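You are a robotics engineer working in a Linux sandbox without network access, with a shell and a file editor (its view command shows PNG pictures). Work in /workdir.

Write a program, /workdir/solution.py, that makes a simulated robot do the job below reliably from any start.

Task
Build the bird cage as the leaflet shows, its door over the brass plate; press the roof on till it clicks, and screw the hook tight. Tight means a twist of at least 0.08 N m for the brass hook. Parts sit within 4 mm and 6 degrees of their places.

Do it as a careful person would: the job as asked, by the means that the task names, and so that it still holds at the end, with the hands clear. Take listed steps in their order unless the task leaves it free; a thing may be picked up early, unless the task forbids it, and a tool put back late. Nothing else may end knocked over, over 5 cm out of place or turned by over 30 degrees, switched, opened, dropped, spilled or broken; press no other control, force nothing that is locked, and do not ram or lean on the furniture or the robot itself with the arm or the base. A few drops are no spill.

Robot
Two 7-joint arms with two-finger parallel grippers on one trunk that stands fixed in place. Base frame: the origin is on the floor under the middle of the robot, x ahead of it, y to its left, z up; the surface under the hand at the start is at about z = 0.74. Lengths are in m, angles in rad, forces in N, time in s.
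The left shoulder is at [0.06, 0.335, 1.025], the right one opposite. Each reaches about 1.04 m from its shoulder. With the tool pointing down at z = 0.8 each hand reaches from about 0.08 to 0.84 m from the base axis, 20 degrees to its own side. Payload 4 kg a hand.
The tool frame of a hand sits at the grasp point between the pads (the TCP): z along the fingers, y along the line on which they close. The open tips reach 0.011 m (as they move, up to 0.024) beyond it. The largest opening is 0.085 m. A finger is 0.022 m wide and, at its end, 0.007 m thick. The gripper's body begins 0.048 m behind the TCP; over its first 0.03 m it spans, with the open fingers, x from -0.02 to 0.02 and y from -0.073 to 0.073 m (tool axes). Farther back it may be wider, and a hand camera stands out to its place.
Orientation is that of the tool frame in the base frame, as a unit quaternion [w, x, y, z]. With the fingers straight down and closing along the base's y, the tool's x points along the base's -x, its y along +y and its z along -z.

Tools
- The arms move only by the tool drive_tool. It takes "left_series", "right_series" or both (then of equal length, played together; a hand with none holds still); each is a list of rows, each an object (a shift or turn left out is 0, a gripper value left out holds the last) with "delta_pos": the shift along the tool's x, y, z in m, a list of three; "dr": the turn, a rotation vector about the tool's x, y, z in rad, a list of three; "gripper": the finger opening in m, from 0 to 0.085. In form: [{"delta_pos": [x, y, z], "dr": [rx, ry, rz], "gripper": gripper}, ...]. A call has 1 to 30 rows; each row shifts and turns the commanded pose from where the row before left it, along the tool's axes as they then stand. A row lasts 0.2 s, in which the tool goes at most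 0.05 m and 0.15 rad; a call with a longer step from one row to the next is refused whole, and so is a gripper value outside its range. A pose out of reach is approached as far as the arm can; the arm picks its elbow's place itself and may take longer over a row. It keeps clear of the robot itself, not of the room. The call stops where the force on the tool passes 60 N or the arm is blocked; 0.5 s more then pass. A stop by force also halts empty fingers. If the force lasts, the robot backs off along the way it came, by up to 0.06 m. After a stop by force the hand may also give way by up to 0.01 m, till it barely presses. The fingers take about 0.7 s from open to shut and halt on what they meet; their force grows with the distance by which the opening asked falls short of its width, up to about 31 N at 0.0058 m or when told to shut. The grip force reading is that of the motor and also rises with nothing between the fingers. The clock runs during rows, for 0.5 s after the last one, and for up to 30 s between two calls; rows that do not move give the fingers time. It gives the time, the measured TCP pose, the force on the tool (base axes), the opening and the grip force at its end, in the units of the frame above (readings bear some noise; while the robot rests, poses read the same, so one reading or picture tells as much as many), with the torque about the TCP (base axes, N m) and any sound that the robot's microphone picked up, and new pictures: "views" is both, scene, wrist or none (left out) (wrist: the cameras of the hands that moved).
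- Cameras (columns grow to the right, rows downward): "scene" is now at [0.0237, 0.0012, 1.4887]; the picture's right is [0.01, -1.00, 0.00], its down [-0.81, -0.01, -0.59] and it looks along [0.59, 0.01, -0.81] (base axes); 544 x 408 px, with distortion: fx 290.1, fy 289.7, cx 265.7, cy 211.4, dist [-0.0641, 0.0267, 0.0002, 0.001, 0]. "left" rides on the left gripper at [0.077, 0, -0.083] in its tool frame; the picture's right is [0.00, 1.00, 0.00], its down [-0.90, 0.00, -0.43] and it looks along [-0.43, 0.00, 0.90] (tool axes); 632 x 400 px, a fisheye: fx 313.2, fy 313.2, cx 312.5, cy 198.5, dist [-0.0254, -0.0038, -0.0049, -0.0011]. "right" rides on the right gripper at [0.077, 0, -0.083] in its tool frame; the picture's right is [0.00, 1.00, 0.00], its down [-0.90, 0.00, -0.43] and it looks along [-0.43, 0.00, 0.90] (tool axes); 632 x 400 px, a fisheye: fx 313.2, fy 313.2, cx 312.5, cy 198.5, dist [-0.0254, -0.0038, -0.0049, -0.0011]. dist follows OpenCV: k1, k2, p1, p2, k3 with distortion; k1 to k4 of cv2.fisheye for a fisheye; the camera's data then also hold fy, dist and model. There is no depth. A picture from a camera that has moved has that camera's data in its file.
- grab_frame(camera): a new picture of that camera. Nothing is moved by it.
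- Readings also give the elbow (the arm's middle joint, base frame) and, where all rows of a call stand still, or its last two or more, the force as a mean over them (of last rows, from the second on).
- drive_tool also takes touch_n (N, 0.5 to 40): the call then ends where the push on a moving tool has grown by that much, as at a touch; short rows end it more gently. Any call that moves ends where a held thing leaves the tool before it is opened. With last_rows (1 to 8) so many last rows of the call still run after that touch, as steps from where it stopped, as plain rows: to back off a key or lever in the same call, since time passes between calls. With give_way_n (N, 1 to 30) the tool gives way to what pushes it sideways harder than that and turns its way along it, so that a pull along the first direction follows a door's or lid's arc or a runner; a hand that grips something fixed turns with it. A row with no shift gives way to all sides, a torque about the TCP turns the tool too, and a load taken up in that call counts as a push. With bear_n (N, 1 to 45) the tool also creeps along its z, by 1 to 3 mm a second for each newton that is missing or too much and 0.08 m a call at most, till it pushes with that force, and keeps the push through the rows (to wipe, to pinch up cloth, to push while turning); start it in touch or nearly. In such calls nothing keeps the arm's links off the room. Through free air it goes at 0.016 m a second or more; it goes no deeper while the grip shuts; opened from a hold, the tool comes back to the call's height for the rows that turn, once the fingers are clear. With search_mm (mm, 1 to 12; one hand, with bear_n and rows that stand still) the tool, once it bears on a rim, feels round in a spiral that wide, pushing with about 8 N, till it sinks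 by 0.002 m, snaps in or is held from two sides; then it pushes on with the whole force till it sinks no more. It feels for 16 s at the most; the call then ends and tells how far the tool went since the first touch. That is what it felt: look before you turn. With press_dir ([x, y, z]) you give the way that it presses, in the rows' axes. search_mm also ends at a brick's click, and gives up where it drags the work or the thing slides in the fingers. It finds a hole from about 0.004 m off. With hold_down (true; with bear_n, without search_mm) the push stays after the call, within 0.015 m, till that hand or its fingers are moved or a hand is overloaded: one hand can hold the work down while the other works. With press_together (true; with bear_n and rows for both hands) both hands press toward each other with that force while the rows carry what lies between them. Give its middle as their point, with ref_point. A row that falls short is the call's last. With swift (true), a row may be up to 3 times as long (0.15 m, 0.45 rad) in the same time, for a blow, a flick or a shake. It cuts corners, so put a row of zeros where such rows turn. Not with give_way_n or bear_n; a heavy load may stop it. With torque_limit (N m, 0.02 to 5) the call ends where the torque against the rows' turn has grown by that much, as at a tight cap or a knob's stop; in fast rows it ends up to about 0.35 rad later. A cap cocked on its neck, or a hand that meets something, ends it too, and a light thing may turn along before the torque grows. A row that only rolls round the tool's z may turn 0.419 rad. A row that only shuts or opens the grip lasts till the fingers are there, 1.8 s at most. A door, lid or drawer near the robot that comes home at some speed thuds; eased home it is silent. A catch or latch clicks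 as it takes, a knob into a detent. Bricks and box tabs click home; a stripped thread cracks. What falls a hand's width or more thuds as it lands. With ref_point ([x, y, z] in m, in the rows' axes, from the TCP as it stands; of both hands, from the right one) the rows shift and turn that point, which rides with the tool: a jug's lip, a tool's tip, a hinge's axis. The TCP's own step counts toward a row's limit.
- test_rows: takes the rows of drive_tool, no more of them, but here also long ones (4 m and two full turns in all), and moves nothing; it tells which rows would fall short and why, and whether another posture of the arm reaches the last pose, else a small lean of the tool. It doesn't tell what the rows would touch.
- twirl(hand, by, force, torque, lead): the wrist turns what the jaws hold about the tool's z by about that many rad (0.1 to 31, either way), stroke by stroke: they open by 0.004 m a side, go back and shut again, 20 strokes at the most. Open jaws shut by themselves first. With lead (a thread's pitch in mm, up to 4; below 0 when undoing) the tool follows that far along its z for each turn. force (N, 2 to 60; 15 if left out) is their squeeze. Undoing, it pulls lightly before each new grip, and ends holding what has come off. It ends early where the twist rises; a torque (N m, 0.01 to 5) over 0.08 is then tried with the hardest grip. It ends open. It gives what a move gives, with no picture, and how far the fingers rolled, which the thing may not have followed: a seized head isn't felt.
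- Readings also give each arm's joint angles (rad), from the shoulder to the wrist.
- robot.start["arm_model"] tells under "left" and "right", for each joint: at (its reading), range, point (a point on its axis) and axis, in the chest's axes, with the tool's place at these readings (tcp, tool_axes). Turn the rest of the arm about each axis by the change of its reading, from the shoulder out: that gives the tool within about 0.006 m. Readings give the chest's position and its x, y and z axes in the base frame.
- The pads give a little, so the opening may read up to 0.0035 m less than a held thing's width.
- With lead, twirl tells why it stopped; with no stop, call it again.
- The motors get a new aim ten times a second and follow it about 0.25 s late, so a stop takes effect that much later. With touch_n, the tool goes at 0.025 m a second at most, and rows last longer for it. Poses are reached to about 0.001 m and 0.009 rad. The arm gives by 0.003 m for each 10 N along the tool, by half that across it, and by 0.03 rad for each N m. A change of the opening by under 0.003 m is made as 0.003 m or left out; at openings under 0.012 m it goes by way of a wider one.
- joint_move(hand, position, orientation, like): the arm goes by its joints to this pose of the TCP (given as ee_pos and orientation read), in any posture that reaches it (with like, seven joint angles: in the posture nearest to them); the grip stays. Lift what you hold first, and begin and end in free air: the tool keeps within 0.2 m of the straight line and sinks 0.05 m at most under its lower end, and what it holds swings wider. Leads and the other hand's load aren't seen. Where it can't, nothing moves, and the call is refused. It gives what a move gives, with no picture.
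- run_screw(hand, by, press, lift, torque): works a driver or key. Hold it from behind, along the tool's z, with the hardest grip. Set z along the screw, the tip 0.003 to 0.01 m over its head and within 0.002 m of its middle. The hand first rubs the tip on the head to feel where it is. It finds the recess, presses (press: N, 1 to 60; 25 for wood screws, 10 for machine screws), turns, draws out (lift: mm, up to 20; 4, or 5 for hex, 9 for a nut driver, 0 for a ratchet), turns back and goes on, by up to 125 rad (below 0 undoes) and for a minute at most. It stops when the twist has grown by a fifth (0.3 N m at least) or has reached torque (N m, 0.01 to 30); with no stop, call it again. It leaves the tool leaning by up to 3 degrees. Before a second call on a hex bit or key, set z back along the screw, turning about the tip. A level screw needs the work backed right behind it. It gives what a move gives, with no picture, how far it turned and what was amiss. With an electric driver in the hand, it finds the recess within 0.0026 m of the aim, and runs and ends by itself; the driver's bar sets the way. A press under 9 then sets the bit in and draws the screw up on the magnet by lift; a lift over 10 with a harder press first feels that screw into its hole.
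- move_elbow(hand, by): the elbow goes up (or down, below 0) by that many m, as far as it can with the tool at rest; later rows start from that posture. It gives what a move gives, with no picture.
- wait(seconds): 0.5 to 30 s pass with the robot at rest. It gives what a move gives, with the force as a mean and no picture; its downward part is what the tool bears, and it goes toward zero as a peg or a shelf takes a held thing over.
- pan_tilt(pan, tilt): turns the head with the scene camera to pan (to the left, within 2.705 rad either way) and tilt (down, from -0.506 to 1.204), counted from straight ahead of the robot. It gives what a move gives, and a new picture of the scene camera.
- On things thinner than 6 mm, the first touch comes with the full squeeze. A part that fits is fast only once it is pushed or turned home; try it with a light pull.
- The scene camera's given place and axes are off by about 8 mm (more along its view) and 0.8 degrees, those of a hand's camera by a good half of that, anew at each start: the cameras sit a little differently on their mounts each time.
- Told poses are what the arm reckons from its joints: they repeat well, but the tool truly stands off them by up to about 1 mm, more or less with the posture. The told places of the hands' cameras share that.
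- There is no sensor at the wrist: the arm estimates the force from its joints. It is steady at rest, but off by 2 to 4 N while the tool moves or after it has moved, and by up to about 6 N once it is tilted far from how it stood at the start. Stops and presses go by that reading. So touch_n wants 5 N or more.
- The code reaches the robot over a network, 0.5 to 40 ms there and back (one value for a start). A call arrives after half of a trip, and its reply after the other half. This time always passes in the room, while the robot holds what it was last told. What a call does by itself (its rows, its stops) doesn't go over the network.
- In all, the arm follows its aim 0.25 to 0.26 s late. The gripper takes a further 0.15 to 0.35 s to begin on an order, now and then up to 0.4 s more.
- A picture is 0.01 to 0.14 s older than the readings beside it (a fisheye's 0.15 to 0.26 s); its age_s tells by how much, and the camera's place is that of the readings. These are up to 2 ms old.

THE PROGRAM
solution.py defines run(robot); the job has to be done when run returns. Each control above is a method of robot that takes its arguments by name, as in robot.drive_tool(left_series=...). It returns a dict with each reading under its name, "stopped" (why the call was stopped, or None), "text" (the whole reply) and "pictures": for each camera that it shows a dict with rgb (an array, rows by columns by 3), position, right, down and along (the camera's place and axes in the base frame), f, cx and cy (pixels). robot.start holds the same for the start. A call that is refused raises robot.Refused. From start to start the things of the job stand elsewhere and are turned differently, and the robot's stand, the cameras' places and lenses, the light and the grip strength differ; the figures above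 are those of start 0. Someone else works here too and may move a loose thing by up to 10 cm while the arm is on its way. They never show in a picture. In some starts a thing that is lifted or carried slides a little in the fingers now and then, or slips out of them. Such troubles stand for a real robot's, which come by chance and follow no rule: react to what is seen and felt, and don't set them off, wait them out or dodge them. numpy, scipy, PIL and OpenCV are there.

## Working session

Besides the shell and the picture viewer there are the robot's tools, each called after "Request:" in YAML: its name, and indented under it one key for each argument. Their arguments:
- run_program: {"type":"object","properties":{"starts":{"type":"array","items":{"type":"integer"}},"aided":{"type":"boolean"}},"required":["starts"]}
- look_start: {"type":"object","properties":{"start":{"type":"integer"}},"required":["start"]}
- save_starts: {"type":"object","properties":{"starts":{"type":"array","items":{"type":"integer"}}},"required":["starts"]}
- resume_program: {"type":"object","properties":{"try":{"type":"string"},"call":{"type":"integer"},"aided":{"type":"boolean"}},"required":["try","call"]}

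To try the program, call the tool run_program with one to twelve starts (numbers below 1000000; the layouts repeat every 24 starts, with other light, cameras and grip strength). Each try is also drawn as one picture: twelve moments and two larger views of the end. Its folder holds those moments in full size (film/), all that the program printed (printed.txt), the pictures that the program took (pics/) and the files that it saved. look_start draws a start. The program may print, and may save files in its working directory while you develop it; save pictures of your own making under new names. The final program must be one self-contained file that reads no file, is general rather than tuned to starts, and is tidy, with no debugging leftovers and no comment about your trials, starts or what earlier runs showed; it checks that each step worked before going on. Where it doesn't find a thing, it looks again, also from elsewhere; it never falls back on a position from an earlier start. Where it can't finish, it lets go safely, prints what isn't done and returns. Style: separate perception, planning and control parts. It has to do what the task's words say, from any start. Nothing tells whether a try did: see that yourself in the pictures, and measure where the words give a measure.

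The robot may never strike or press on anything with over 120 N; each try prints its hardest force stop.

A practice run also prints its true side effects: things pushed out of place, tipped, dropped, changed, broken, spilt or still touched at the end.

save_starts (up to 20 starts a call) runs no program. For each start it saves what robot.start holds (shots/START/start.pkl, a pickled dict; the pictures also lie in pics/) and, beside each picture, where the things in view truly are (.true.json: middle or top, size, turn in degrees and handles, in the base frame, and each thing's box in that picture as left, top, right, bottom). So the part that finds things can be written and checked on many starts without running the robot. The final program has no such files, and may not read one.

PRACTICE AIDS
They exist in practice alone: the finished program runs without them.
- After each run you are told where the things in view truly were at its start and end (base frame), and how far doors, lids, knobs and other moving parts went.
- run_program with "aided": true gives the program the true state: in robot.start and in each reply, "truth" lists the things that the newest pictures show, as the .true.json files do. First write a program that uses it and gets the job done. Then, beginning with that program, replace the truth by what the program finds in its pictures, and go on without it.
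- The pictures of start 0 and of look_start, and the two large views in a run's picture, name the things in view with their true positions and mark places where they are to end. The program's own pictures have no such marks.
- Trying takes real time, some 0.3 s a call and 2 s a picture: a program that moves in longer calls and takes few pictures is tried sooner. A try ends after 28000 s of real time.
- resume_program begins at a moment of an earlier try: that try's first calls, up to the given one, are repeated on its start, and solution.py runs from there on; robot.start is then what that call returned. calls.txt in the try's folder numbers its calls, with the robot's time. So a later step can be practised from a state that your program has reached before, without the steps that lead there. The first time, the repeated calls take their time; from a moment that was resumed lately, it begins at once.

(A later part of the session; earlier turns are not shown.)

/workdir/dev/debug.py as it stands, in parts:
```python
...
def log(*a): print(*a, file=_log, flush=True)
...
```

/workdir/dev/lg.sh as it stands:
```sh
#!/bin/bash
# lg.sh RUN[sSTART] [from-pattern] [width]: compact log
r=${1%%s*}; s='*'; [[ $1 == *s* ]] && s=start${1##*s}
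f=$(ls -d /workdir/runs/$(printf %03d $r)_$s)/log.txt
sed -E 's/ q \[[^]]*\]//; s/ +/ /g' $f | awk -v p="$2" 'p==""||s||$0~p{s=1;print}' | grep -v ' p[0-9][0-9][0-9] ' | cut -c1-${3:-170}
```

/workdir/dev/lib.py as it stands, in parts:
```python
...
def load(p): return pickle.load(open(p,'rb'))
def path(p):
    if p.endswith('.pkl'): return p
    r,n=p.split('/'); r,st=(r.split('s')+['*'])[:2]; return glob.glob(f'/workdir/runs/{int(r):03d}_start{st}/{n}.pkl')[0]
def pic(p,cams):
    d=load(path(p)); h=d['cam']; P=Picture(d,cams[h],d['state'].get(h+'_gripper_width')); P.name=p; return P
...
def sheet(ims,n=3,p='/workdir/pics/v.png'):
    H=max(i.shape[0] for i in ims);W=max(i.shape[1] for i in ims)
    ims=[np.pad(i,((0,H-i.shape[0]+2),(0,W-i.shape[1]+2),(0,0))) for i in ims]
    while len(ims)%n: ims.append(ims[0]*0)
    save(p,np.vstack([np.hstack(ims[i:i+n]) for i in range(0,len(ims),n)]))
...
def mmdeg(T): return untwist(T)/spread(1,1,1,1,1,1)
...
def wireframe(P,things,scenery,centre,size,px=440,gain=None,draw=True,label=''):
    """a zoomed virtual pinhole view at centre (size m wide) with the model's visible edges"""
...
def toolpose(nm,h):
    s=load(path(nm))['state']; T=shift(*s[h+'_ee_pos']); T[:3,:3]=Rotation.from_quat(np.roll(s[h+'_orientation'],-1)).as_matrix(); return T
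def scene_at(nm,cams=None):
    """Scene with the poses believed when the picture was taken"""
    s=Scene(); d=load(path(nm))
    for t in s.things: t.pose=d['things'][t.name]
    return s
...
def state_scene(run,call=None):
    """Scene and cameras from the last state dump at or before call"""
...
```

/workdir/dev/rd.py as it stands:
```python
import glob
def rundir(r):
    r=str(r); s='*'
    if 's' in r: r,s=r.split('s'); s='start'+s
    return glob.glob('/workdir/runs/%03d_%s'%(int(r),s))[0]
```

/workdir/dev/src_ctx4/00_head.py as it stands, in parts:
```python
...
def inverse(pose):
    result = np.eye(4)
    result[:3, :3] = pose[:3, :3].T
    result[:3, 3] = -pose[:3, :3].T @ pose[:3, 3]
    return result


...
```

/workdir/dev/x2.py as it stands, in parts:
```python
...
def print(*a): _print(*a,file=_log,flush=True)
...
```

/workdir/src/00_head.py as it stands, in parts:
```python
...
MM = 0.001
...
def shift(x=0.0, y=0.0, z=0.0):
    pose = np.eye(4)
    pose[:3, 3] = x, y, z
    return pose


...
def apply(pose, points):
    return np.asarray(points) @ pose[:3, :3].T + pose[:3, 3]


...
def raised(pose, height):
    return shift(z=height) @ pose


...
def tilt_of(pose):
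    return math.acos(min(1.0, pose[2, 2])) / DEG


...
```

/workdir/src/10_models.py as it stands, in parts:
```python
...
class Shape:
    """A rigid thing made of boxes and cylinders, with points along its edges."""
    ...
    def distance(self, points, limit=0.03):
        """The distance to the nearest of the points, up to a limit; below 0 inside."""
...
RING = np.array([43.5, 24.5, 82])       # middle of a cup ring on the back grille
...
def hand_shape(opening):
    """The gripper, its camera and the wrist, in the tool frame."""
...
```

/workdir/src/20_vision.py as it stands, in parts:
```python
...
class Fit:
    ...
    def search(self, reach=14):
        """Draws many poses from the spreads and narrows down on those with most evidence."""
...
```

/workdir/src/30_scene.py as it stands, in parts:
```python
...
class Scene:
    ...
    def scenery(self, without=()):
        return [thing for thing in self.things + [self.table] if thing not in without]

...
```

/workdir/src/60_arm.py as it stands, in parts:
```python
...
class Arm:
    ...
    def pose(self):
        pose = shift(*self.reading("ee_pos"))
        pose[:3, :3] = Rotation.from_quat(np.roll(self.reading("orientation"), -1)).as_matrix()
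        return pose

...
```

View /workdir/pics/v.png

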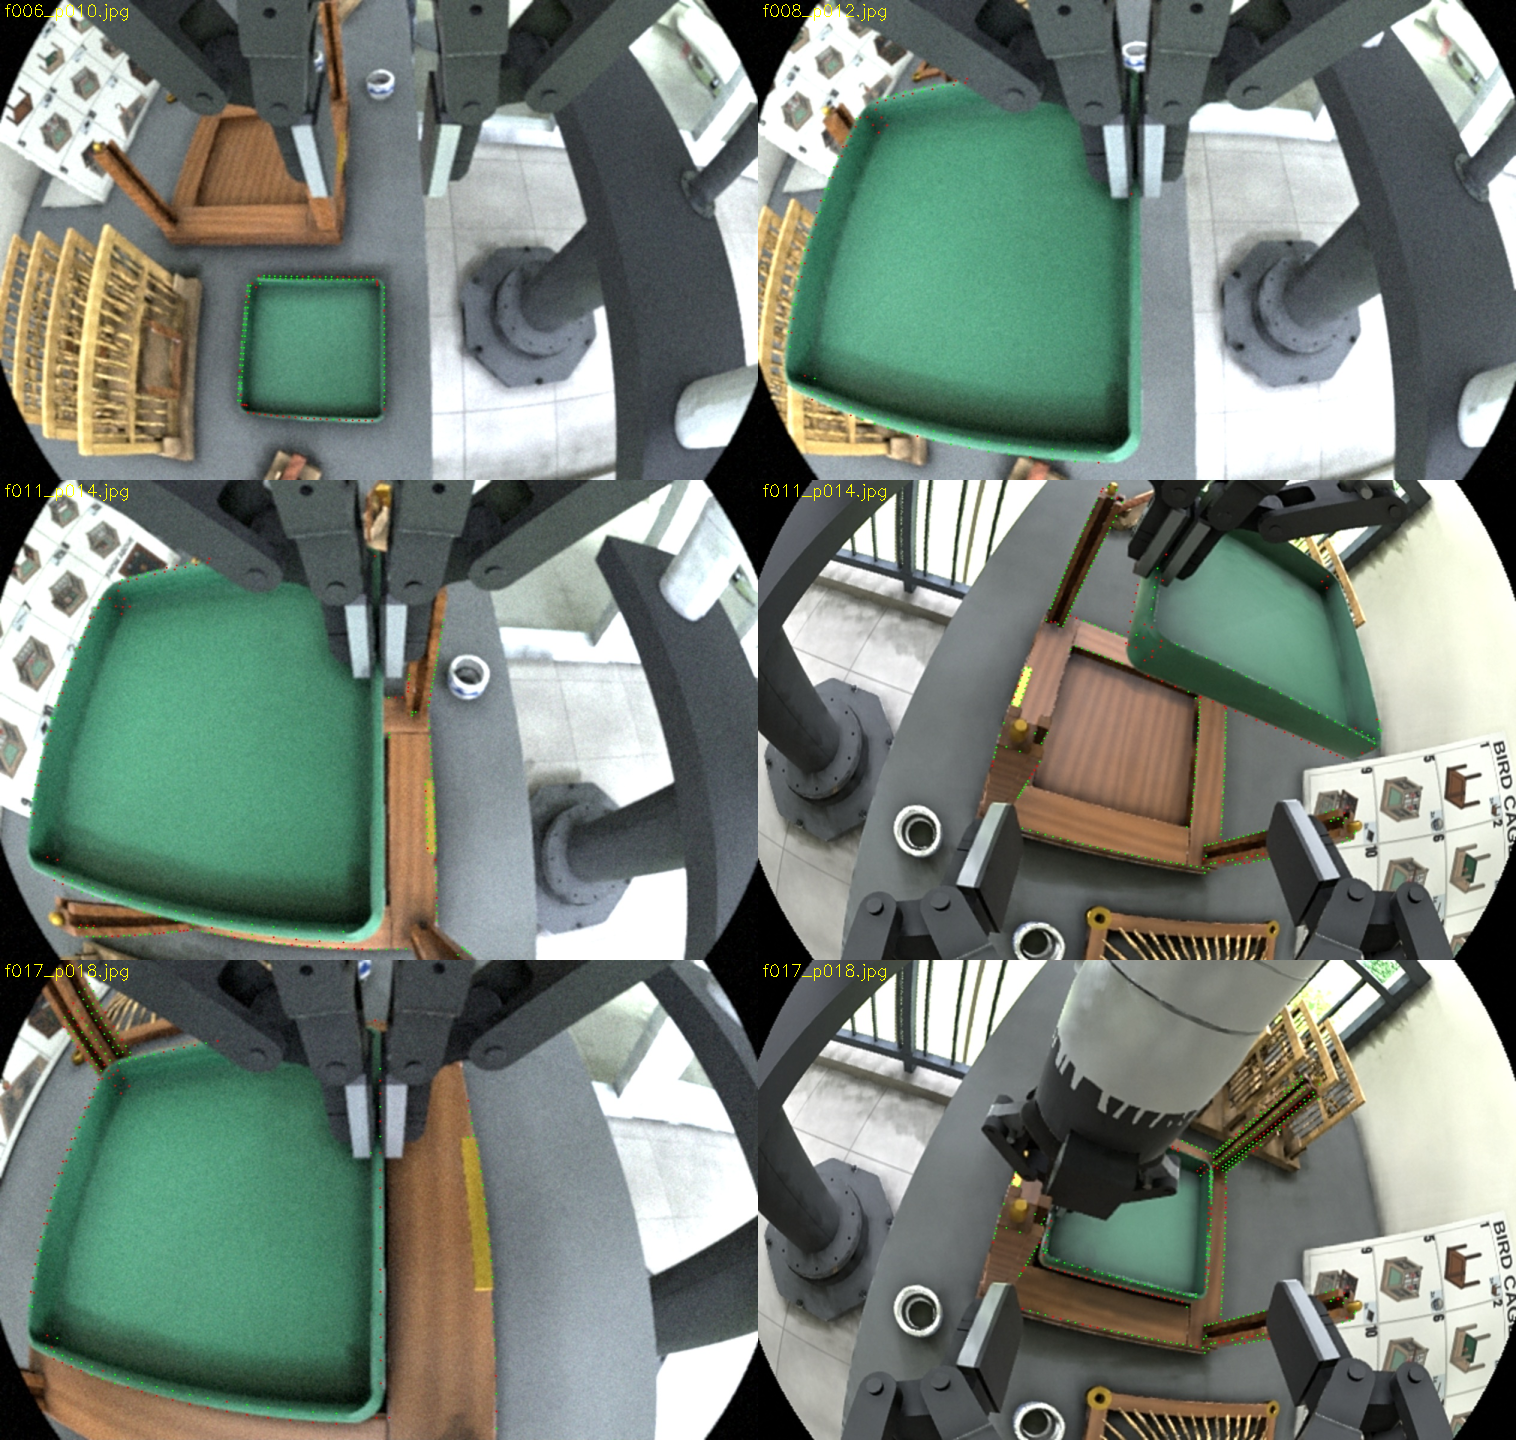

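```bash
cd /workdir; cat > dev/t1.py <<'EOF'
exec(open('/workdir/dev/lib.py').read())
s,cams=state_scene('28s1'); 
for k,c in cams.items(): print(k,mmdeg(c.pose))
ims=[]
s=scene_at('28s1/p015'); 
s14=scene_at('28s1/p014'); 
# pose after fit at p013/14: take from p015's record moved back by arm motion
for nm,after,arm0 in (('28s1/p013','28s1/p015','28s1/p013'),('28s1/p014','28s1/p015','28s1/p013')):
    s=scene_at(after); s.pan.pose=toolpose(arm0,'left')@inverse(toolpose(after,'left'))@s.pan.pose
    P=pic(nm,cams)
    for c in ((60,60),(-60,60),(-60,-60),(60,-60)):
        ims.append(wireframe(P,[s.pan],s.scenery(),apply(s.pan.pose,np.r_[c,12]*MM),0.07,370))
sheet(ims,4)
EOF
python3 dev/t1.py
```

```text
left [-1.87  1.21  1.84  0.1   0.15  0.19]
right [-5.08 -6.16  0.31 -0.23  0.45  0.22]
```

View /workdir/pics/v.png

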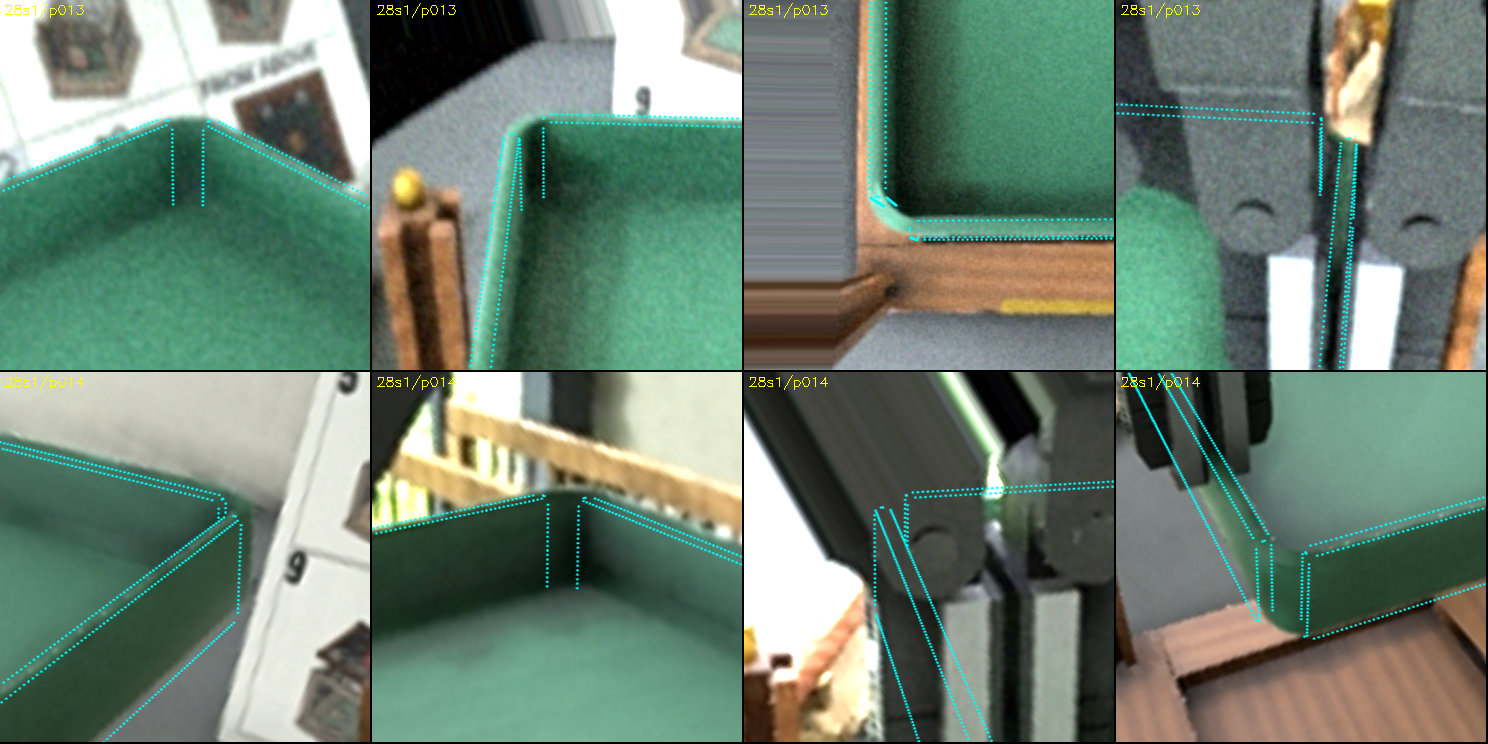

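```bash
cd /workdir; cat > dev/sup.py <<'EOF'
import sys,re,glob,collections,numpy as np
for d in sorted(glob.glob('/workdir/runs/%03d_*'%int(sys.argv[1])),key=lambda s:int(s.split('start')[1])):
    S=collections.defaultdict(list); phase=''
    for l in open(d+'/log.txt'):
        if l.startswith('=='): phase=l.split()[1]
        m=re.match(r'\s+FIT ([a-z ]+):([\d./]+)',l)
        if m and phase: S[m[1].replace('first ','').replace('second ',''),{'run':'g','drag':'g','lift':'l','check':'c'}.get(phase,'i')].append([float(x) for x in m[2].split('/')])
    out=collections.defaultdict(str)
    for (n,p),v in S.items():
        k=max(map(len,v)); a=np.array([x for x in v if len(x)==k])
        out[n]+=' %s %s(%02.0f)'%(p,'/'.join('%02.0f'%(100*x) for x in np.median(a,0)),100*a.max(1).min())
    print(d.split('/')[-1],' | '.join(n.split()[0][:5]+n.split()[-1][:1]+v for n,v in out.items() if len(sys.argv)<3 or re.search(sys.argv[2],n)))
EOF
python3 dev/sup.py 28; dev/lg.sh 28s1 "run second seed" 190 | awk '/LOWERED/{n++} n<3' | grep -v "cage frame:.*| cage frame"
```

```text
028_start0 floorp g 70(52) l 75(75) i 51/37(37) c 63/45(63) | cagef i 64/88(53) c 74/83(57) | grillr g 81(55) | frontg g 80(45) l 63(63) i 77/84(80) c 89/79(89) | sideg g 86(79) l 80(76) i 79/84(80) c 90/75(90) | backg g 74(68) l 63(63) i 56/82(81) c 59/76(76) | seedc g 90(82) l 74(70) i 66/30(61) c 73/50(70) | perchh g 92(85) | perchp g 72(71) l 86(86) i 59/77(67) c 53/74(74) | doorh g 87(70) | slidid g 80(78) l 54(47) i 66/84(76) c 27/63(63) | hookh g 78(69) l 88(88) i 74/00(71) c 56/00(51) | roofr g 81(74) l 66(66) i 72/73(71) c 83/72(83)
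028_start1 floorp g 71(52) l 56(55) i 40/35(34) c 50/70(70) | cagef i 68/81(50) c 72/73(59) | grillr g 82(57) | frontg g 77(59) l 62(62) i 69/85(78) c 60/66(66) | sideg g 85(58) l 74(69) i 72/82(77) c 80/72(78) | backg g 74(61) l 63(63) i 56/76(74) c 69/69(69) | seedc g 88(79) l 77(74) i 65/25(58) c 79/71(77) | perchh g 87(80) | perchp g 53(48) l 82(82) i 65/74(68) c 70/67(70) | doorh g 79(62) | slidid g 80(76) l 73(73) i 72/70(69) c 62/58(62) | hookh g 77(74) l 75(75) i 59/31(50) c 62/00(62) | roofr g 78(73) l 64(64) i 73/57(69) c 79/56(79)
== run second seed cup right cost 9.5
 #493 l drive 4 [0.5987, 0.1749, 1.0291] F [1.3, 1.7, -4.9] [-0.39, 0.07, -0.3] w 0.0848 ey 0.38 t 954.5
 #494 l joint 0 [0.3296, 0.3802, 1.1399] F [1.3, -0.8, -0.8] [0.14, 0.22, 0.0] w 0.0848 ey 0.33 t 961.4
 #495 r drive 3 [0.659, 0.0134, 1.0306] F [-0.1, 2.3, 0.2] [-0.27, -0.08, -0.18] w 0.0448 ey -0.13 t 962.5
 #496 r joint 0 [0.5703, -0.2247, 1.0304] F [0.4, 3.5, 0.6] [-0.39, -0.1, 0.16] w 0.0448 ey -0.28 t 969.1
 #497 r drive 1 [0.5703, -0.2246, 1.0304] F [0.4, 3.6, 0.7] [-0.42, -0.1, 0.17] w 0.0599 ey -0.28 t 970.2
 FIT second seed cup:0.96 | second seed cup [ 1.1 -2. 0. 0. 0. -4.1] n 112
 #500 r drive 6 [0.5627, -0.2538, 0.8155] F [0.3, 2.3, 2.4] [-0.33, -0.11, 0.22] w 0.0599 ey -0.29 t 973.1
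 FIT second seed cup:0.81 | second seed cup [-0.6 0.3 0. 0. 0. -0. ] n 70
 #503 r drive 1 [0.5623, -0.2535, 0.8059] F [0.2, 1.9, 3.8] [-0.5, 0.07, 0.21] w 0.0599 ey -0.29 t 974.9
 #504 r drive 8 {'touch_n': 9} [0.5693, -0.226, 0.7771] F [0.2, -0.6, 2.7] [-0.15, -0.09, 0.22] w 0.0599 ey -0.28 t 977.0
 #505 r drive 1 [0.5701, -0.2262, 0.7774] F [0.0, 0.9, 2.1] [-0.19, -0.12, 0.12] w 0.0367 ey -0.28 t 978.8
== lift second seed cup 
 #506 r drive 13 [0.5697, -0.2267, 0.982] F [-0.8, 2.3, 0.6] [-0.34, -0.14, -0.16] w 0.0367 ey -0.27 t 981.9
 FIT second seed cup:0.79 | second seed cup [-1.2 -0.1 1.8 0.2 0.6 0. ] n 81
 HOLD [-1.1 -0.4 1.8 0.1 0.5 -0.2] 0.1s
== carry_over second seed cup 
 #509 l joint 0 [0.609, 0.1141, 1.0651] F [1.1, 2.6, -2.3] [-0.39, 0.31, -0.15] w 0.0848 ey 0.41 t 990.4
 #510 l drive 3 [0.6289, 0.0804, 1.0199] F [1.3, 2.9, -2.4] [-0.41, 0.24, -0.13] w 0.0848 ey 0.40 t 991.5
 #511 r drive 18 [0.6669, -0.0619, 0.9835] F [-1.9, 2.1, 2.2] [-0.13, -0.12, -0.1] w 0.0367 ey 0.06 t 996.0
 FIT second seed cup:0.71/0.00 cage frame:0.78/0.80 back grille:0.85/0.64 | second seed cup [-0.3 1. 0.7 -1. -0.5 0.1] cage frame [0. 0. 0. 0. 0. 0.] back grille [ 0.3 0.3 -0.1 -0.2 0. -0.1]
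 HOLD [-1.4 0.6 2.6 -0.9 0. -0.2] 1.9s
 BRING [-1.28 2.78 -0.75 0.76 -0.73 -0.47]
 #516 r drive 4 {'touch_n': 9} [0.6658, -0.0584, 0.9834] F [-0.7, 1.4, 1.7] [0.02, -0.06, -0.1] w 0.0367 ey 0.06 t 1001.2
 FIT second seed cup:0.73/0.00 cage frame:0.75/0.71 back grille:0.79/0.67 | second seed cup [ 0.3 0.2 -0. -0.2 -0.1 0. ] cage frame [0. 0. 0. 0. 0. 0.] back grille [ 0. -0.1 -0.1 -0.1 0. 0. 
 HOLD [-1.2 0.7 2.5 -1.1 -0.1 -0.1] 1.9s
 #521 r drive 16 {'touch_n': 9} [0.6662, -0.0591, 0.9086] F [-0.2, 1.8, 4.6] [0.02, 0.23, -0.3] w 0.0367 ey 0.07 t 1008.8
== insert second seed cup 
 FIT second seed cup:0.67/0.59 cage frame:0.69/0.78 back grille:0.86/0.62 | second seed cup [-0.3 0.2 0.2 -0.3 -0. -0.1] cage frame [0. 0. 0. 0. 0. 0.] back grille [ 0.1 -0.4 -0.2 -0.1 -0. -
 HOLD [-1.5 1. 2.7 -1.4 -0.1 -0.2] 2.1s
 BRING [ 5.29 3.01 11.95 0.86 -0.14 -0.29]
 #526 r drive 6 {'touch_n': 9} [0.6721, -0.0585, 0.8963] F [0.4, 1.6, 4.2] [-0.1, 0.27, -0.14] w 0.0367 ey 0.07 t 1014.7
 FIT second seed cup:0.69/0.27 cage frame:0.74/0.79 back grille:0.75/0.62 | second seed cup [-0.2 -0. -0.2 -0.1 -0. -0.1] cage frame [0. 0. 0. 0. 0. 0.] back grille [ 0.2 -0.1 -0.2 -0. -0. -
 HOLD [-1.6 1. 2.5 -1.5 -0.1 -0.3] 2.1s
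 BRING [ 0.43 -0.32 0.36 -0. -0.22 0.15]
 #531 r drive 3 {'touch_n': 9} [0.672, -0.0586, 0.8963] F [1.7, 2.2, 2.6] [-0.18, 0.29, -0.37] w 0.0367 ey 0.07 t 1020.0
 FIT second seed cup:0.66/0.38 cage frame:0.72/0.79 back grille:0.79/0.65 | second seed cup [ 0.3 -0.1 -0.3 -0. -0.1 -0.1] cage frame [0. 0. 0. 0. 0. 0.] back grille [ 0.2 -0.1 -0.1 0. -0. 0
 HOLD [-1.2 0.9 2.2 -1.5 -0.2 -0.5] 2.1s
 #536 r drive 9 {'touch_n': 6} [0.6724, -0.0591, 0.8881] F [-0.9, 1.9, 7.5] [-0.3, -0.15, -0.28] w 0.0367 ey 0.07 t 1026.4
 #537 r drive 8 {'touch_n': 6} [0.6717, -0.0588, 0.8869] F [-1.2, 2.0, 1.9] [-0.14, -0.08, -0.17] w 0.0367 ey 0.07 t 1027.8
 >> stopped in row 5 (right hand): the force on the tool changed by as much as was asked; the commanded pose now lies on the row's line, as far along as the tool got
 LOWERED False [ 0.26 0.39 6.25 0.09 0.38 -0.49]
 #538 r drive 3 [0.6727, -0.0585, 0.8986] F [0.2, 0.8, 0.8] [-0.02, -0.06, -0.15] w 0.0367 ey 0.07 t 1028.9
 FIT second seed cup:0.59/0.00 cage frame:0.69/0.83 back grille:0.73/0.68 | second seed cup [-2. 0.1 2.9 -0.3 -2. -0.1] cage frame [0. 0. 0. 0. 0. 0.] back grille [-0. -0. -0.2 -0. -0. -0. ]
 FIT second seed cup:0.59/0.50 cage frame:0.69/0.83 back grille:0.73/0.68 | second seed cup [-3.9 0.3 -0.3 -1.2 8.8 0.6] cage frame [0. 0. 0. 0. 0. 0.] back grille [ 0. -0. -0.1 0. -0. 0. ] 
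 FIT second seed cup:0.64/0.44 cage frame:0.68/0.82 back grille:0.74/0.68 | second seed cup [-4.9 0.1 -0.1 -1. 12.3 2.9] cage frame [0. 0. 0. 0. 0. 0.] back grille [-0. -0. -0.1 0. -0. 0. ] 
 HOLD [-5.7 1. 2.5 -2.5 12.1 2.6] 4.4s
 BRING [-5.05 -0.34 3.54 -1.35 12.6 -3.49]
 #543 r drive 16 {'touch_n': 9} [0.6758, -0.0603, 0.8981] F [0.1, 1.7, 1.6] [-0.06, 0.02, -0.19] w 0.0367 ey 0.04 t 1039.1
 FIT second seed cup:0.59/0.00 cage frame:0.74/0.80 back grille:0.79/0.63 | second seed cup [-0.1 -0.5 0.2 0.7 0.5 0.1] cage frame [0. 0. 0. 0. 0. 0.] back grille [-0.3 0.2 0. -0. -0. -0. ] 
 FIT second seed cup:0.59/0.00 cage frame:0.74/0.79 back grille:0.79/0.63 | second seed cup [-0.3 -0.2 -0.2 2.2 2.2 0.6] cage frame [0. 0. 0. 0. 0. 0.] back grille [-0. 0. -0. 0. 0. -0.] n 5
 FIT second seed cup:0.62/0.00 cage frame:0.73/0.80 back grille:0.79/0.64 | second seed cup [ 0.9 0.2 -0.8 3.5 0.9 5.6] cage frame [0. 0. 0. 0. 0. 0.] back grille [-0. 0. -0. 0. 0. -0.] n 50
 HOLD [-4.8 0.5 1.7 0.4 12.8 8.6] 3.5s
 BRING [-0.25 -3.8 1.67 -5.81 0.33 -2.79]
 #548 r drive 9 {'touch_n': 9} [0.6764, -0.0601, 0.8969] F [-1.3, 1.8, 1.1] [-0.27, -0.12, -0.16] w 0.0367 ey 0.04 t 1046.9
 FIT second seed cup:0.67/0.00 cage frame:0.73/0.79 back grille:0.84/0.61 | second seed cup [-0.8 0.5 0.6 -0.2 0.1 0.2] cage frame [0. 0. 0. 0. 0. 0.] back grille [ 0.1 0. 0.1 -0. -0. 0. ] n
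 HOLD [-5.5 0.9 2.2 0.2 12.9 8.8] 1.7s
 #553 r drive 8 {'touch_n': 6} [0.6757, -0.0604, 0.8928] F [-1.4, 2.5, 3.6] [-0.38, -0.1, -0.14] w 0.0367 ey 0.04 t 1052.4
 >> stopped in row 6 (right hand): the force on the tool changed by as much as was asked; the commanded pose now lies on the row's line, as far along as the tool got
 LOWERED False [ 0.21 0.29 10.16 -0.17 -0.22 -0.04]
 #554 r drive 2 [0.6758, -0.0605, 0.9008] F [-0.1, 1.6, -0.7] [-0.2, -0.22, -0.13] w 0.0367 ey 0.04 t 1053.3
 FIT second seed cup:0.69/0.00 cage frame:0.75/0.82 back grille:0.87/0.61 | second seed cup [ 0.4 -0.1 -0.3 0.2 -0.1 0.1] cage frame [0. 0. 0. 0. 0. 0.] back grille [-0. 0.1 0.1 -0. -0. 0.1]
 HOLD [-5.1 0.8 2. 0.4 12.8 8.9] 1.7s
 BRING [ 0.52 -0.35 2.66 -0.41 -0.33 0. ]
 #559 r drive 3 {'touch_n': 9} [0.6764, -0.0601, 0.8975] F [0.2, 2.6, 1.5] [-0.3, 0.07, -0.23] w 0.0367 ey 0.04 t 1058.1
 FIT second seed cup:0.64/0.00 cage frame:0.77/0.86 back grille:0.85/0.60 | second seed cup [-0.3 0. -0.4 0.2 0. 0.1] cage frame [0. 0. 0. 0. 0. 0.] back grille [ 0. -0. 0.1 0. -0. -0.1] n 5
 HOLD [-5.3 0.9 1.5 0.5 12.8 9.1] 1.7s
 BRING [-0.51 -1. 0.36 -0.32 0.38 -0.13]
 #564 r drive 3 {'touch_n': 9} [0.6757, -0.0609, 0.8978] F [-2.4, 2.2, 1.4] [-0.33, -0.34, -0.08] w 0.0367 ey 0.04 t 1062.9
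 FIT second seed cup:0.64/0.00 cage frame:0.78/0.83 back grille:0.88/0.62 | second seed cup [-0.2 0.1 1.1 0.1 -0.1 0.1] cage frame [0. 0. 0. 0. 0. 0.] back grille [ 0.1 0.1 0.1 -0. 0. 0.1] n
 HOLD [-5.6 0.9 2.6 0.6 12.8 9.2] 1.7s
 BRING [-0.24 0.91 -0.61 0.26 -0.03 -0.23]
 #569 r drive 4 {'touch_n': 9} [0.6756, -0.0604, 0.8981] F [-0.2, 1.3, 2.6] [-0.08, -0.06, -0.05] w 0.0367 ey 0.04 t 1067.9
 FIT second seed cup:0.61/0.00 cage frame:0.71/0.82 back grille:0.86/0.62 | second seed cup [-0. -0.1 -0. 0.1 -0. -0. ] cage frame [0. 0. 0. 0. 0. 0.] back grille [ 0. -0.1 0.1 -0. -0. 0. ] 
 HOLD [-5.6 0.8 2.6 0.7 12.7 9.2] 1.7s
 BRING [ 0.25 -0.39 -0.27 -0.35 -0.4 0.34]
 #574 r drive 4 {'touch_n': 9} [0.6751, -0.0602, 0.8978] F [-1.5, 1.7, 2.1] [-0.06, -0.17, -0.14] w 0.0367 ey 0.04 t 1072.9
 #575 r drive 8 {'touch_n': 6} [0.6754, -0.0596, 0.8928] F [-1.2, 2.4, 3.7] [-0.16, -0.1, -0.2] w 0.0367 ey 0.04 t 1075.0
 >> stopped in row 8 (right hand): the force on the tool changed by as much as was asked; the commanded pose now lies on the row's line, as far along as the tool got
```

```bash
cd /workdir; grep -n -E "p[0-9]{3} (left|right) insert second seed" runs/028_start1/log.txt | head -12 | cut -c1-50 | tr '\n' ' '; cat > dev/t1.py <<'EOF'
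exec(open('/workdir/dev/lib.py').read())
s,cams=state_scene('28s1'); 
ims=[]
names=sys.argv[1:]
for nm in names:
    s=scene_at(nm); P=pic(nm,cams); cup=s.cups[1]
    ims.append(wireframe(P,[cup,s.back],s.scenery(),cup.pose[:3,3]+(0,0,.008),0.09,490,draw=False))
    ims.append(wireframe(P,[cup,s.back],s.scenery(),cup.pose[:3,3]+(0,0,.008),0.09,490))
sheet(ims[::2]+ims[1::2],len(names))
EOF
```

```text
735:  #523 p138 right insert second seed cup 736:  #525 p139 left insert second seed cup 742:  #528 p140 right insert second seed cup 743:  #530 p141 left insert second seed cup 749:  #533 p142 right insert second seed cup 750:  #535 p143 left insert second seed cup 759:  #540 p144 right insert second seed cup 760:  #542 p145 left insert second seed cup 768:  #545 p146 right insert second seed cup 769:  #547 p147 left insert second seed cup 777:  #550 p148 right insert second seed cup 778:  #552 p149 left insert second seed cup 
```

```bash
cd /workdir; python3 dev/t1.py 28s1/p142 28s1/p143 28s1/p149
```

```text
(no output)
```

View /workdir/pics/v.png

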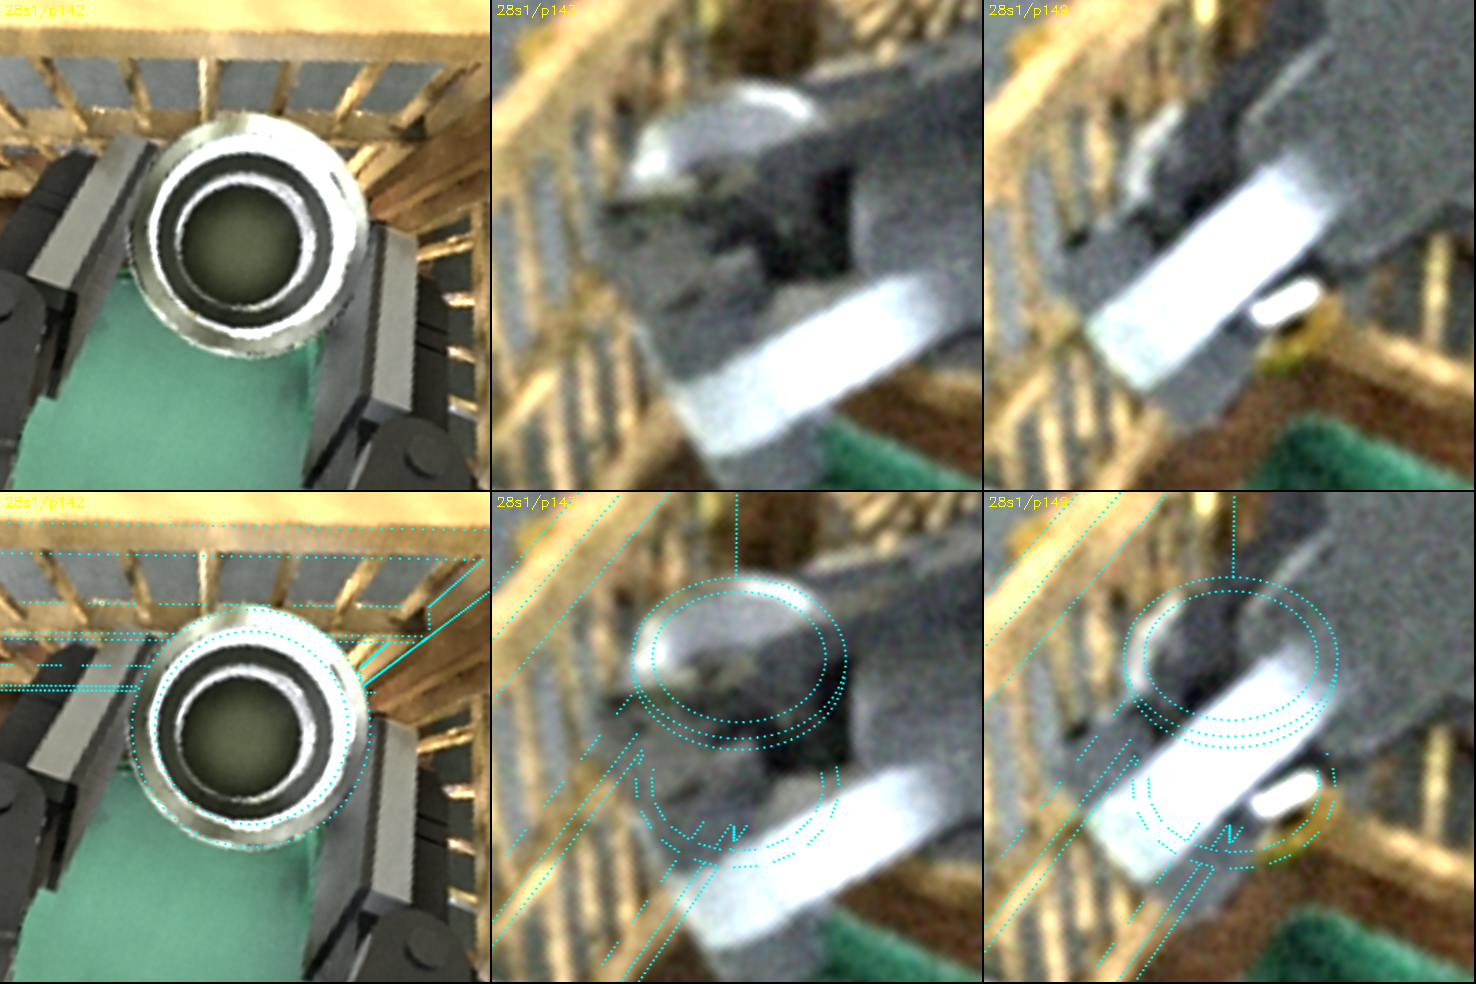

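```bash
cd /workdir; cat > dev/t1.py <<'EOF'
exec(open('/workdir/dev/lib.py').read())
np.set_printoptions(precision=1)
for k in list(range(133,160,1)):
    d=load(path('28s1/p%03d'%k)); s=scene_at('28s1/p%03d'%k); cup=s.cups[1]
    tr=[t for t in d['truth'] if 'cup' in t['name'] and t.get('middle',[0,0])[1]<-0.03]
    if k==133: print(tr)
    if d['cam']=='left': continue
    mid=apply(cup.pose,(0,0,.0155))*1000; T=toolpose('28s1/p%03d'%k,'right')
    seat=s.back.pose @ shift(*(RING * (-1, 1, 1) - (0, 0, 9.5)) * MM)
    hp=hand_shape(0.037); pts=apply(s.back.pose,Shape(s.back.shape.solids,2).cloud); down=cup.pose[2,3]-seat[2,3]
    print(k,mid,[(np.array(t['middle'])*1000,np.array(t['size'])*1000) for t in tr],'above %.1f'%(down*1000),'room',[round(1000*hp.distance(apply(inverse(raised(T,-down+z)),pts)),1) for z in (0.01,0.006,0)], 'tilt %.0f'%(180-tilt_of(T)))
EOF
python3 dev/t1.py
```

```text
[]
133 [ 572.7 -214.5  959.7] [] above 102.3 room [np.float64(30.0), np.float64(30.0), np.float64(30.0)] tilt 45
134 [679.6 -65.9 959.6] [] above 102.2 room [np.float64(11.2), np.float64(11.2), np.float64(6.4)] tilt 45
136 [678.4 -63.9 959. ] [] above 101.9 room [np.float64(12.5), np.float64(12.7), np.float64(8.0)] tilt 45
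138 [678.8 -64.8 884. ] [] above 27.0 room [np.float64(11.9), np.float64(12.1), np.float64(7.4)] tilt 45
140 [684.7 -63.9 872. ] [] above 15.2 room [np.float64(6.6), np.float64(7.1), np.float64(6.6)] tilt 45
142 [684.4 -64.1 871.7] [] above 15.1 room [np.float64(6.5), np.float64(7.0), np.float64(6.5)] tilt 46
144 [685.3 -63.8 874.2] [] above 17.7 room [np.float64(5.9), np.float64(6.3), np.float64(6.2)] tilt 46
146 [684.2 -64.6 871.3] [] above 15.4 room [np.float64(6.6), np.float64(6.2), np.float64(6.3)] tilt 33
148 [685.2 -64.3 871.6] [] above 15.6 room [np.float64(6.9), np.float64(7.1), np.float64(5.5)] tilt 32
150 [683.7 -65.3 873.5] [] above 17.4 room [np.float64(7.7), np.float64(8.0), np.float64(6.0)] tilt 32
152 [685.2 -65.  871.5] [] above 15.3 room [np.float64(6.7), np.float64(7.0), np.float64(5.6)] tilt 33
154 [683.9 -65.9 871.9] [] above 15.5 room [np.float64(7.0), np.float64(7.1), np.float64(4.8)] tilt 33
156 [684.2 -65.2 871.3] [] above 14.8 room [np.float64(7.7), np.float64(8.1), np.float64(6.3)] tilt 33
158 [684.6 -64.9 874.2] [] above 17.7 room [np.float64(7.0), np.float64(7.5), np.float64(6.0)] tilt 33
```

```bash
cd /workdir; python3 -c "
import pickle
d=pickle.load(open('runs/028_start1/p142.pkl','rb'))
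for t in d['truth'][:3]: print(t)
print([t['name'] for t in d['truth']])
d=pickle.load(open('runs/028_start1/p143.pkl','rb')); print([t for t in d['truth'] if 'cup' in t['name']])
"; dev/lg.sh 28s0 "run first seed" 190 | awk '/== run perch/{n++} n<1' | grep -E "touch_n': 6|LOWERED|HOLD" | cut -c1-130;  dev/lg.sh 28s1 "run first seed" 190 | awk '/== run second/{n++} n<1' | grep -E "touch_n': 6|LOWERED|HOLD" | cut -c1-130
```

```text
{'name': 'side grille', 'centre': [0.615, -0.108, 0.844], 'size': [0.18, 0.02, 0.148], 'yaw': 0.0, 'tilt': 0, 'foot_top_z': [0.77, 0.918]}
{'name': 'side grille', 'centre': [0.615, 0.068, 0.844], 'size': [0.18, 0.02, 0.148], 'yaw': 180.0, 'tilt': 0, 'foot_top_z': [0.77, 0.918]}
{'name': 'back grille', 'centre': [0.69, -0.021, 0.844], 'size': [0.18, 0.047, 0.148], 'yaw': 90.0, 'tilt': 0, 'foot_top_z': [0.77, 0.918]}
['side grille', 'side grille', 'back grille', 'front grille', 'sliding door', 'floor pan', 'wooden perch', 'seed cup', 'seed cup', 'cage roof', 'brass hook', 'cage frame', 'cage leaflet', 'grille holder', 'door holder', 'perch holder']
[{'name': 'seed cup', 'centre': [0.685, 0.022, 0.857], 'size': [0.037, 0.037, 0.031], 'yaw': -144.0, 'tilt': 0, 'foot_top_z': [0.842, 0.873]}, {'name': 'seed cup', 'centre': [0.685, -0.064, 0.875], 'size': [0.037, 0.037, 0.031], 'yaw': -165.0, 'tilt': 1, 'foot_top_z': [0.859, 0.891]}]
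 HOLD [-2.3 -0.4 1.6 -0.2 0.4 0. ] 0.1s
 HOLD [-1.8 -0.8 2.2 -0.6 4.8 -0.4] 2.0s
 HOLD [-1.9 -0.9 1.8 -0.5 5.2 -0.4] 2.0s
 HOLD [-2.2 -0.6 2. -1.1 5.3 -0.6] 2.1s
 HOLD [-2.7 -0.3 2.4 -1.2 5.8 -0.5] 2.1s
 HOLD [-2.5 -0.1 2.5 -1.4 5.2 -0.4] 2.1s
 HOLD [-2.8 0. 2.6 -1.3 5.3 -0.3] 2.1s
 #375 r drive 9 {'touch_n': 6} [0.6762, 0.0173, 0.8855] F [0.3, -1.2, 2.0] [-0.13, 0.47, 0.11] w 0.0363 ey -0.11 t 708.6
 #376 r drive 4 {'touch_n': 6} [0.6768, 0.0172, 0.8825] F [-0.1, -1.5, 4.7] [-0.08, 0.39, 0.06] w 0.0363 ey -0.11 t 709.9
 LOWERED True [ 0.06 0.25 -0.36 -0.29 0.02 -0.26]
 HOLD [-1.9 0.2 1.1 0.2 0.2 -0. ] 0.1s
 HOLD [-1.3 0.2 2.1 0.2 0.8 0. ] 1.9s
 HOLD [-1.2 0.3 2.1 0.3 0.8 0.1] 2.0s
 HOLD [-1.6 0.3 2.3 0.3 0.6 0.1] 2.0s
 HOLD [-1.7 0.4 2.3 0.4 0.5 0.2] 2.0s
 HOLD [-1.6 0.8 2.5 0.2 0.8 0.4] 1.7s
 HOLD [-1.3 0.8 2.2 0.3 0.9 0.5] 2.0s
 #432 r drive 9 {'touch_n': 6} [0.6749, -0.0603, 0.8843] F [-0.7, -1.2, 3.3] [-0.1, 0.6, 0.08] w 0.0359 ey -0.01 t 798.1
 #433 r drive 4 {'touch_n': 6} [0.6749, -0.0602, 0.8805] F [0.3, -1.4, 5.4] [-0.1, 0.38, 0.0] w 0.0359 ey -0.01 t 799.5
 LOWERED True [ 0.32 -0.39 -1.55 -0.34 -0.06 -0.21]
 HOLD [-1.2 0.2 1. 0.4 0. 0.1] 0.1s
 HOLD [-2.8 -0.3 0.3 0.4 2.6 -0.2] 1.8s
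 HOLD [-2.9 -0.3 0.7 0.5 3.8 -0.2] 2.0s
 HOLD [-3. 0.2 0.7 0. 4.9 -0.2] 2.0s
 HOLD [-3.5 0.7 0.9 -0.3 5.1 -0.1] 2.1s
 HOLD [-3.6 0.8 1.2 -0.2 5.4 0.1] 2.1s
 HOLD [-3.5 0.9 0.9 0.1 6. 0.2] 2.1s
 #485 r drive 8 {'touch_n': 6} [0.6775, 0.02, 0.8859] F [0.0, 2.2, 2.6] [-0.23, 0.15, -0.1] w 0.0361 ey -0.10 t 944.2
 #486 r drive 5 {'touch_n': 6} [0.6778, 0.0202, 0.8837] F [-0.8, 0.7, 6.7] [0.0, -0.02, -0.1] w 0.0361 ey -0.10 t 945.7
 LOWERED True [-0.69 -0.04 1.07 0.14 0.33 0.08]
```

```bash
cd /workdir; cat dev/truth.py; cat > dev/t1.py <<'EOF'
exec(open('/workdir/dev/lib.py').read())
np.set_printoptions(precision=1)
for run,ks in (('28s1',range(118,166)),('28s0',range(84,118))):
  for k in ks:
    d=load(path(run+'/p%03d'%k)); s=scene_at(run+'/p%03d'%k)
    if 'cup' not in d['tag'] or d['cam']=='left': continue
    cup=s.cups['second' in d['tag']]; mid=apply(cup.pose,(0,0,.0155))
    t=min([t for t in d['truth'] if 'cup' in t['name']],key=lambda t:np.linalg.norm(t['centre']-mid))
    print(k,d['tag'][:12],'est-true',(mid-t['centre'])*1000,'tilt true',t['tilt'],'est %.0f'%tilt_of(cup.pose),t['centre'],t['yaw'])
EOF
python3 dev/t1.py
```

```text
def truth_poses(T):
    """name -> list of poses"""
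    out={}
    for t in T:
        n=t['name']; x,y,z=t['centre']; yaw=t['yaw']; f=t['foot_top_z'][0]
        off={'side grille':7,'back grille':20.5,'front grille':-5,'sliding door':-9}.get(n,0)
        if n=='cage frame': yaw+=90
        if n=='wooden perch': f=z
        P=upright(x,y,f,yaw)@shift(0,-off*MM,0)
        L=out.setdefault(n,[])
        if not any(gap(P,Q)[0]<.005 for Q in L): L.append(P)
    return out
def shot_truth(s):
    import json
    T=[]
    for c in('scene','left','right'): T+=json.load(open(f'/workdir/shots/{s}/pics/000_{c}.true.json'))['things']
    return truth_poses(T)
def truth_things(P):
    W={}
    def add(k,shape,pose): W[k]=Thing(k,shape,pose)
    add('frame',FRAME,P['cage frame'][0]); add('pan',PAN,P['floor pan'][0]); add('roof',ROOF,P['cage roof'][0])
    if 'grille holder' in P: rack=P['grille holder'][0]
    else: rack=P['front grille'][0]@shift(0,-SLOTS[0],-SHELF)
    add('rack',RACK,rack)
    for k,sh,sl in zip(('front','side1','side2','back'),(FRONT_GRILLE,SIDE_GRILLE,SIDE_GRILLE,BACK_GRILLE),SLOTS): add(k,sh,rack@shift(0,sl,SHELF))
    add('perch',PERCH,P['wooden perch'][0]); add('pholder',PERCH_HOLDER,raised(P['wooden perch'][0],-.032))
    add('door',DOOR,P['sliding door'][0]); add('dholder',DOOR_HOLDER,P['door holder'][0] if 'door holder' in P else P['sliding door'][0]@shift(.025,0,-.018)); add('hook',HOOK,P['brass hook'][0])
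    for i,c in enumerate(P['seed cup']): add('cup%d'%(i+1),CUP,c)
    return W
119 carry_over f est-true [-1.8  0.5 -1.4] tilt true 3 est 0 [0.68, 0.021, 0.961] -144.0
121 insert first est-true [-1.4  0.9 -1.7] tilt true 3 est 1 [0.68, 0.021, 0.887] -144.0
123 insert first est-true [-0.2  0.6 -1.1] tilt true 5 est 0 [0.685, 0.021, 0.873] -144.0
125 insert first est-true [-1. -1. -1.] tilt true 5 est 0 [0.686, 0.023, 0.874] -144.0
127 insert first est-true [-0.8 -0.3 -1.9] tilt true 5 est 0 [0.686, 0.022, 0.874] -144.0
129 check first  est-true [ 0.5 -0.1  1.2] tilt true 0 est 0 [0.685, 0.022, 0.857] -144.0
131 run second s est-true [-0.5  0.7  0.5] tilt true 0 est 0 [0.573, -0.213, 0.755] -71.0
132 run second s est-true [ 0.6 -1.2  0.5] tilt true 0 est 0 [0.573, -0.213, 0.755] -71.0
133 lift second  est-true [-0.3 -1.5  0.7] tilt true 0 est 0 [0.573, -0.213, 0.959] -71.0
134 carry_over s est-true [-0.4  1.1 -1.4] tilt true 1 est 0 [0.68, -0.067, 0.961] -166.0
136 carry_over s est-true [-0.6  0.1 -3. ] tilt true 0 est 1 [0.679, -0.064, 0.962] -165.0
138 insert secon est-true [-0.2 -0.8 -3. ] tilt true 0 est 1 [0.679, -0.064, 0.887] -165.0
140 insert secon est-true [-0.3 -0.9 -3. ] tilt true 1 est 0 [0.685, -0.063, 0.875] -165.0
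142 insert secon est-true [-0.6 -0.1 -3.3] tilt true 1 est 1 [0.685, -0.064, 0.875] -165.0
144 insert secon est-true [-1.7  0.2 -2.8] tilt true 7 est 1 [0.687, -0.064, 0.877] -165.0
146 insert secon est-true [-0.8 -1.6 -2.7] tilt true 6 est 0 [0.685, -0.063, 0.874] -161.0
148 insert secon est-true [ 0.2  0.7 -1.4] tilt true 9 est 0 [0.685, -0.065, 0.873] -159.0
150 insert secon est-true [-0.3 -0.3 -2.5] tilt true 9 est 0 [0.684, -0.065, 0.876] -159.0
152 insert secon est-true [ 0.2  0.  -1.5] tilt true 9 est 1 [0.685, -0.065, 0.873] -159.0
154 insert secon est-true [-0.1  0.1 -1.1] tilt true 10 est 1 [0.684, -0.066, 0.873] -159.0
156 insert secon est-true [ 0.2 -0.2 -2.7] tilt true 9 est 0 [0.684, -0.065, 0.874] -158.0
158 insert secon est-true [ 0.6  0.1 -2.8] tilt true 10 est 1 [0.684, -0.065, 0.877] -159.0
160 insert secon est-true [-0.3 -0.2 -2.7] tilt true 10 est 1 [0.685, -0.064, 0.874] -159.0
162 insert secon est-true [ 0.  -0.1 -1.7] tilt true 10 est 1 [0.685, -0.064, 0.876] -159.0
164 insert secon est-true [ 0.  -0.1 -3.1] tilt true 10 est 0 [0.683, -0.064, 0.875] -158.0
90 run first se est-true [-0.2 -0.7  0.5] tilt true 0 est 0 [0.48, -0.171, 0.755] -105.0
91 run first se est-true [-1.6 -1.3  0.5] tilt true 0 est 0 [0.48, -0.171, 0.755] -105.0
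92 lift first s est-true [-0.8 -1.1 -0.5] tilt true 0 est 0 [0.479, -0.171, 0.96] -105.0
93 carry_over f est-true [-2.8 -0.6 -3.1] tilt true 0 est 0 [0.682, 0.024, 0.963] 161.0
95 carry_over f est-true [-0.4  0.1 -2.9] tilt true 5 est 0 [0.68, 0.022, 0.962] 161.0
97 insert first est-true [-0.6  0.1 -2.4] tilt true 5 est 1 [0.68, 0.022, 0.886] 161.0
99 insert first est-true [-0.5 -0.5 -2.1] tilt true 6 est 0 [0.686, 0.021, 0.874] 161.0
101 insert first est-true [-0.3 -0.4 -2.8] tilt true 6 est 0 [0.685, 0.021, 0.874] 161.0
103 insert first est-true [ 0.2 -1.1 -3.1] tilt true 6 est 0 [0.686, 0.022, 0.874] 161.0
105 check first  est-true [ 0.4 -1.6 -1.2] tilt true 0 est 0 [0.685, 0.022, 0.857] 160.0
107 run second s est-true [ 0.6 -0.6  0.5] tilt true 0 est 0 [0.55, -0.269, 0.755] -101.0
108 run second s est-true [-0.9 -1.   0.5] tilt true 0 est 0 [0.55, -0.269, 0.755] -101.0
109 lift second  est-true [-0.8 -1.7 -0.5] tilt true 0 est 0 [0.55, -0.269, 0.96] -100.0
110 carry_over s est-true [-2.6  0.1 -2.4] tilt true 1 est 0 [0.682, -0.067, 0.962] 144.0
112 carry_over s est-true [-1.4 -0.9 -2.7] tilt true 1 est 0 [0.68, -0.064, 0.962] 143.0
114 insert secon est-true [-1.  -0.6 -3.3] tilt true 1 est 0 [0.68, -0.064, 0.886] 143.0
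116 insert secon est-true [-0.9 -0.5 -3. ] tilt true 0 est 1 [0.685, -0.065, 0.875] 144.0
```

```bash
cd /workdir; grep -E "p[0-9]{3} (left|right) (lift back|carry_over back|carry_over first seed|carry_over second seed|check first seed|check second seed|check back)" runs/028_start?/log.txt | sed -E 's/runs.028_start//; s/.log.txt: +#[0-9]+//' | tr '\n' ';'
```

```text
0 p072 left lift back grille;0 p073 left carry_over back grille;0 p074 right carry_over back grille;0 p075 left carry_over back grille;0 p076 right carry_over back grille;0 p085 left check back grille;0 p086 right check back grille;0 p093 right carry_over first seed cup;0 p094 left carry_over first seed cup;0 p095 right carry_over first seed cup;0 p096 left carry_over first seed cup;0 p105 right check first seed cup;0 p106 left check first seed cup;0 p110 right carry_over second seed cup;0 p111 left carry_over second seed cup;0 p112 right carry_over second seed cup;0 p113 left carry_over second seed cup;0 p122 right check second seed cup;0 p123 left check second seed cup;1 p098 left lift back grille;1 p099 left carry_over back grille;1 p100 right carry_over back grille;1 p101 left carry_over back grille;1 p102 right carry_over back grille;1 p109 left check back grille;1 p110 right check back grille;1 p117 right carry_over first seed cup;1 p118 left carry_over first seed cup;1 p119 right carry_over first seed cup;1 p120 left carry_over first seed cup;1 p129 right check first seed cup;1 p130 left check first seed cup;1 p134 right carry_over second seed cup;1 p135 left carry_over second seed cup;1 p136 right carry_over second seed cup;1 p137 left carry_over second seed cup;1 p181 right carry_over second seed cup;1 p182 left carry_over second seed cup;1 p215 right check second seed cup;1 p216 left check second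 seed cup;
```

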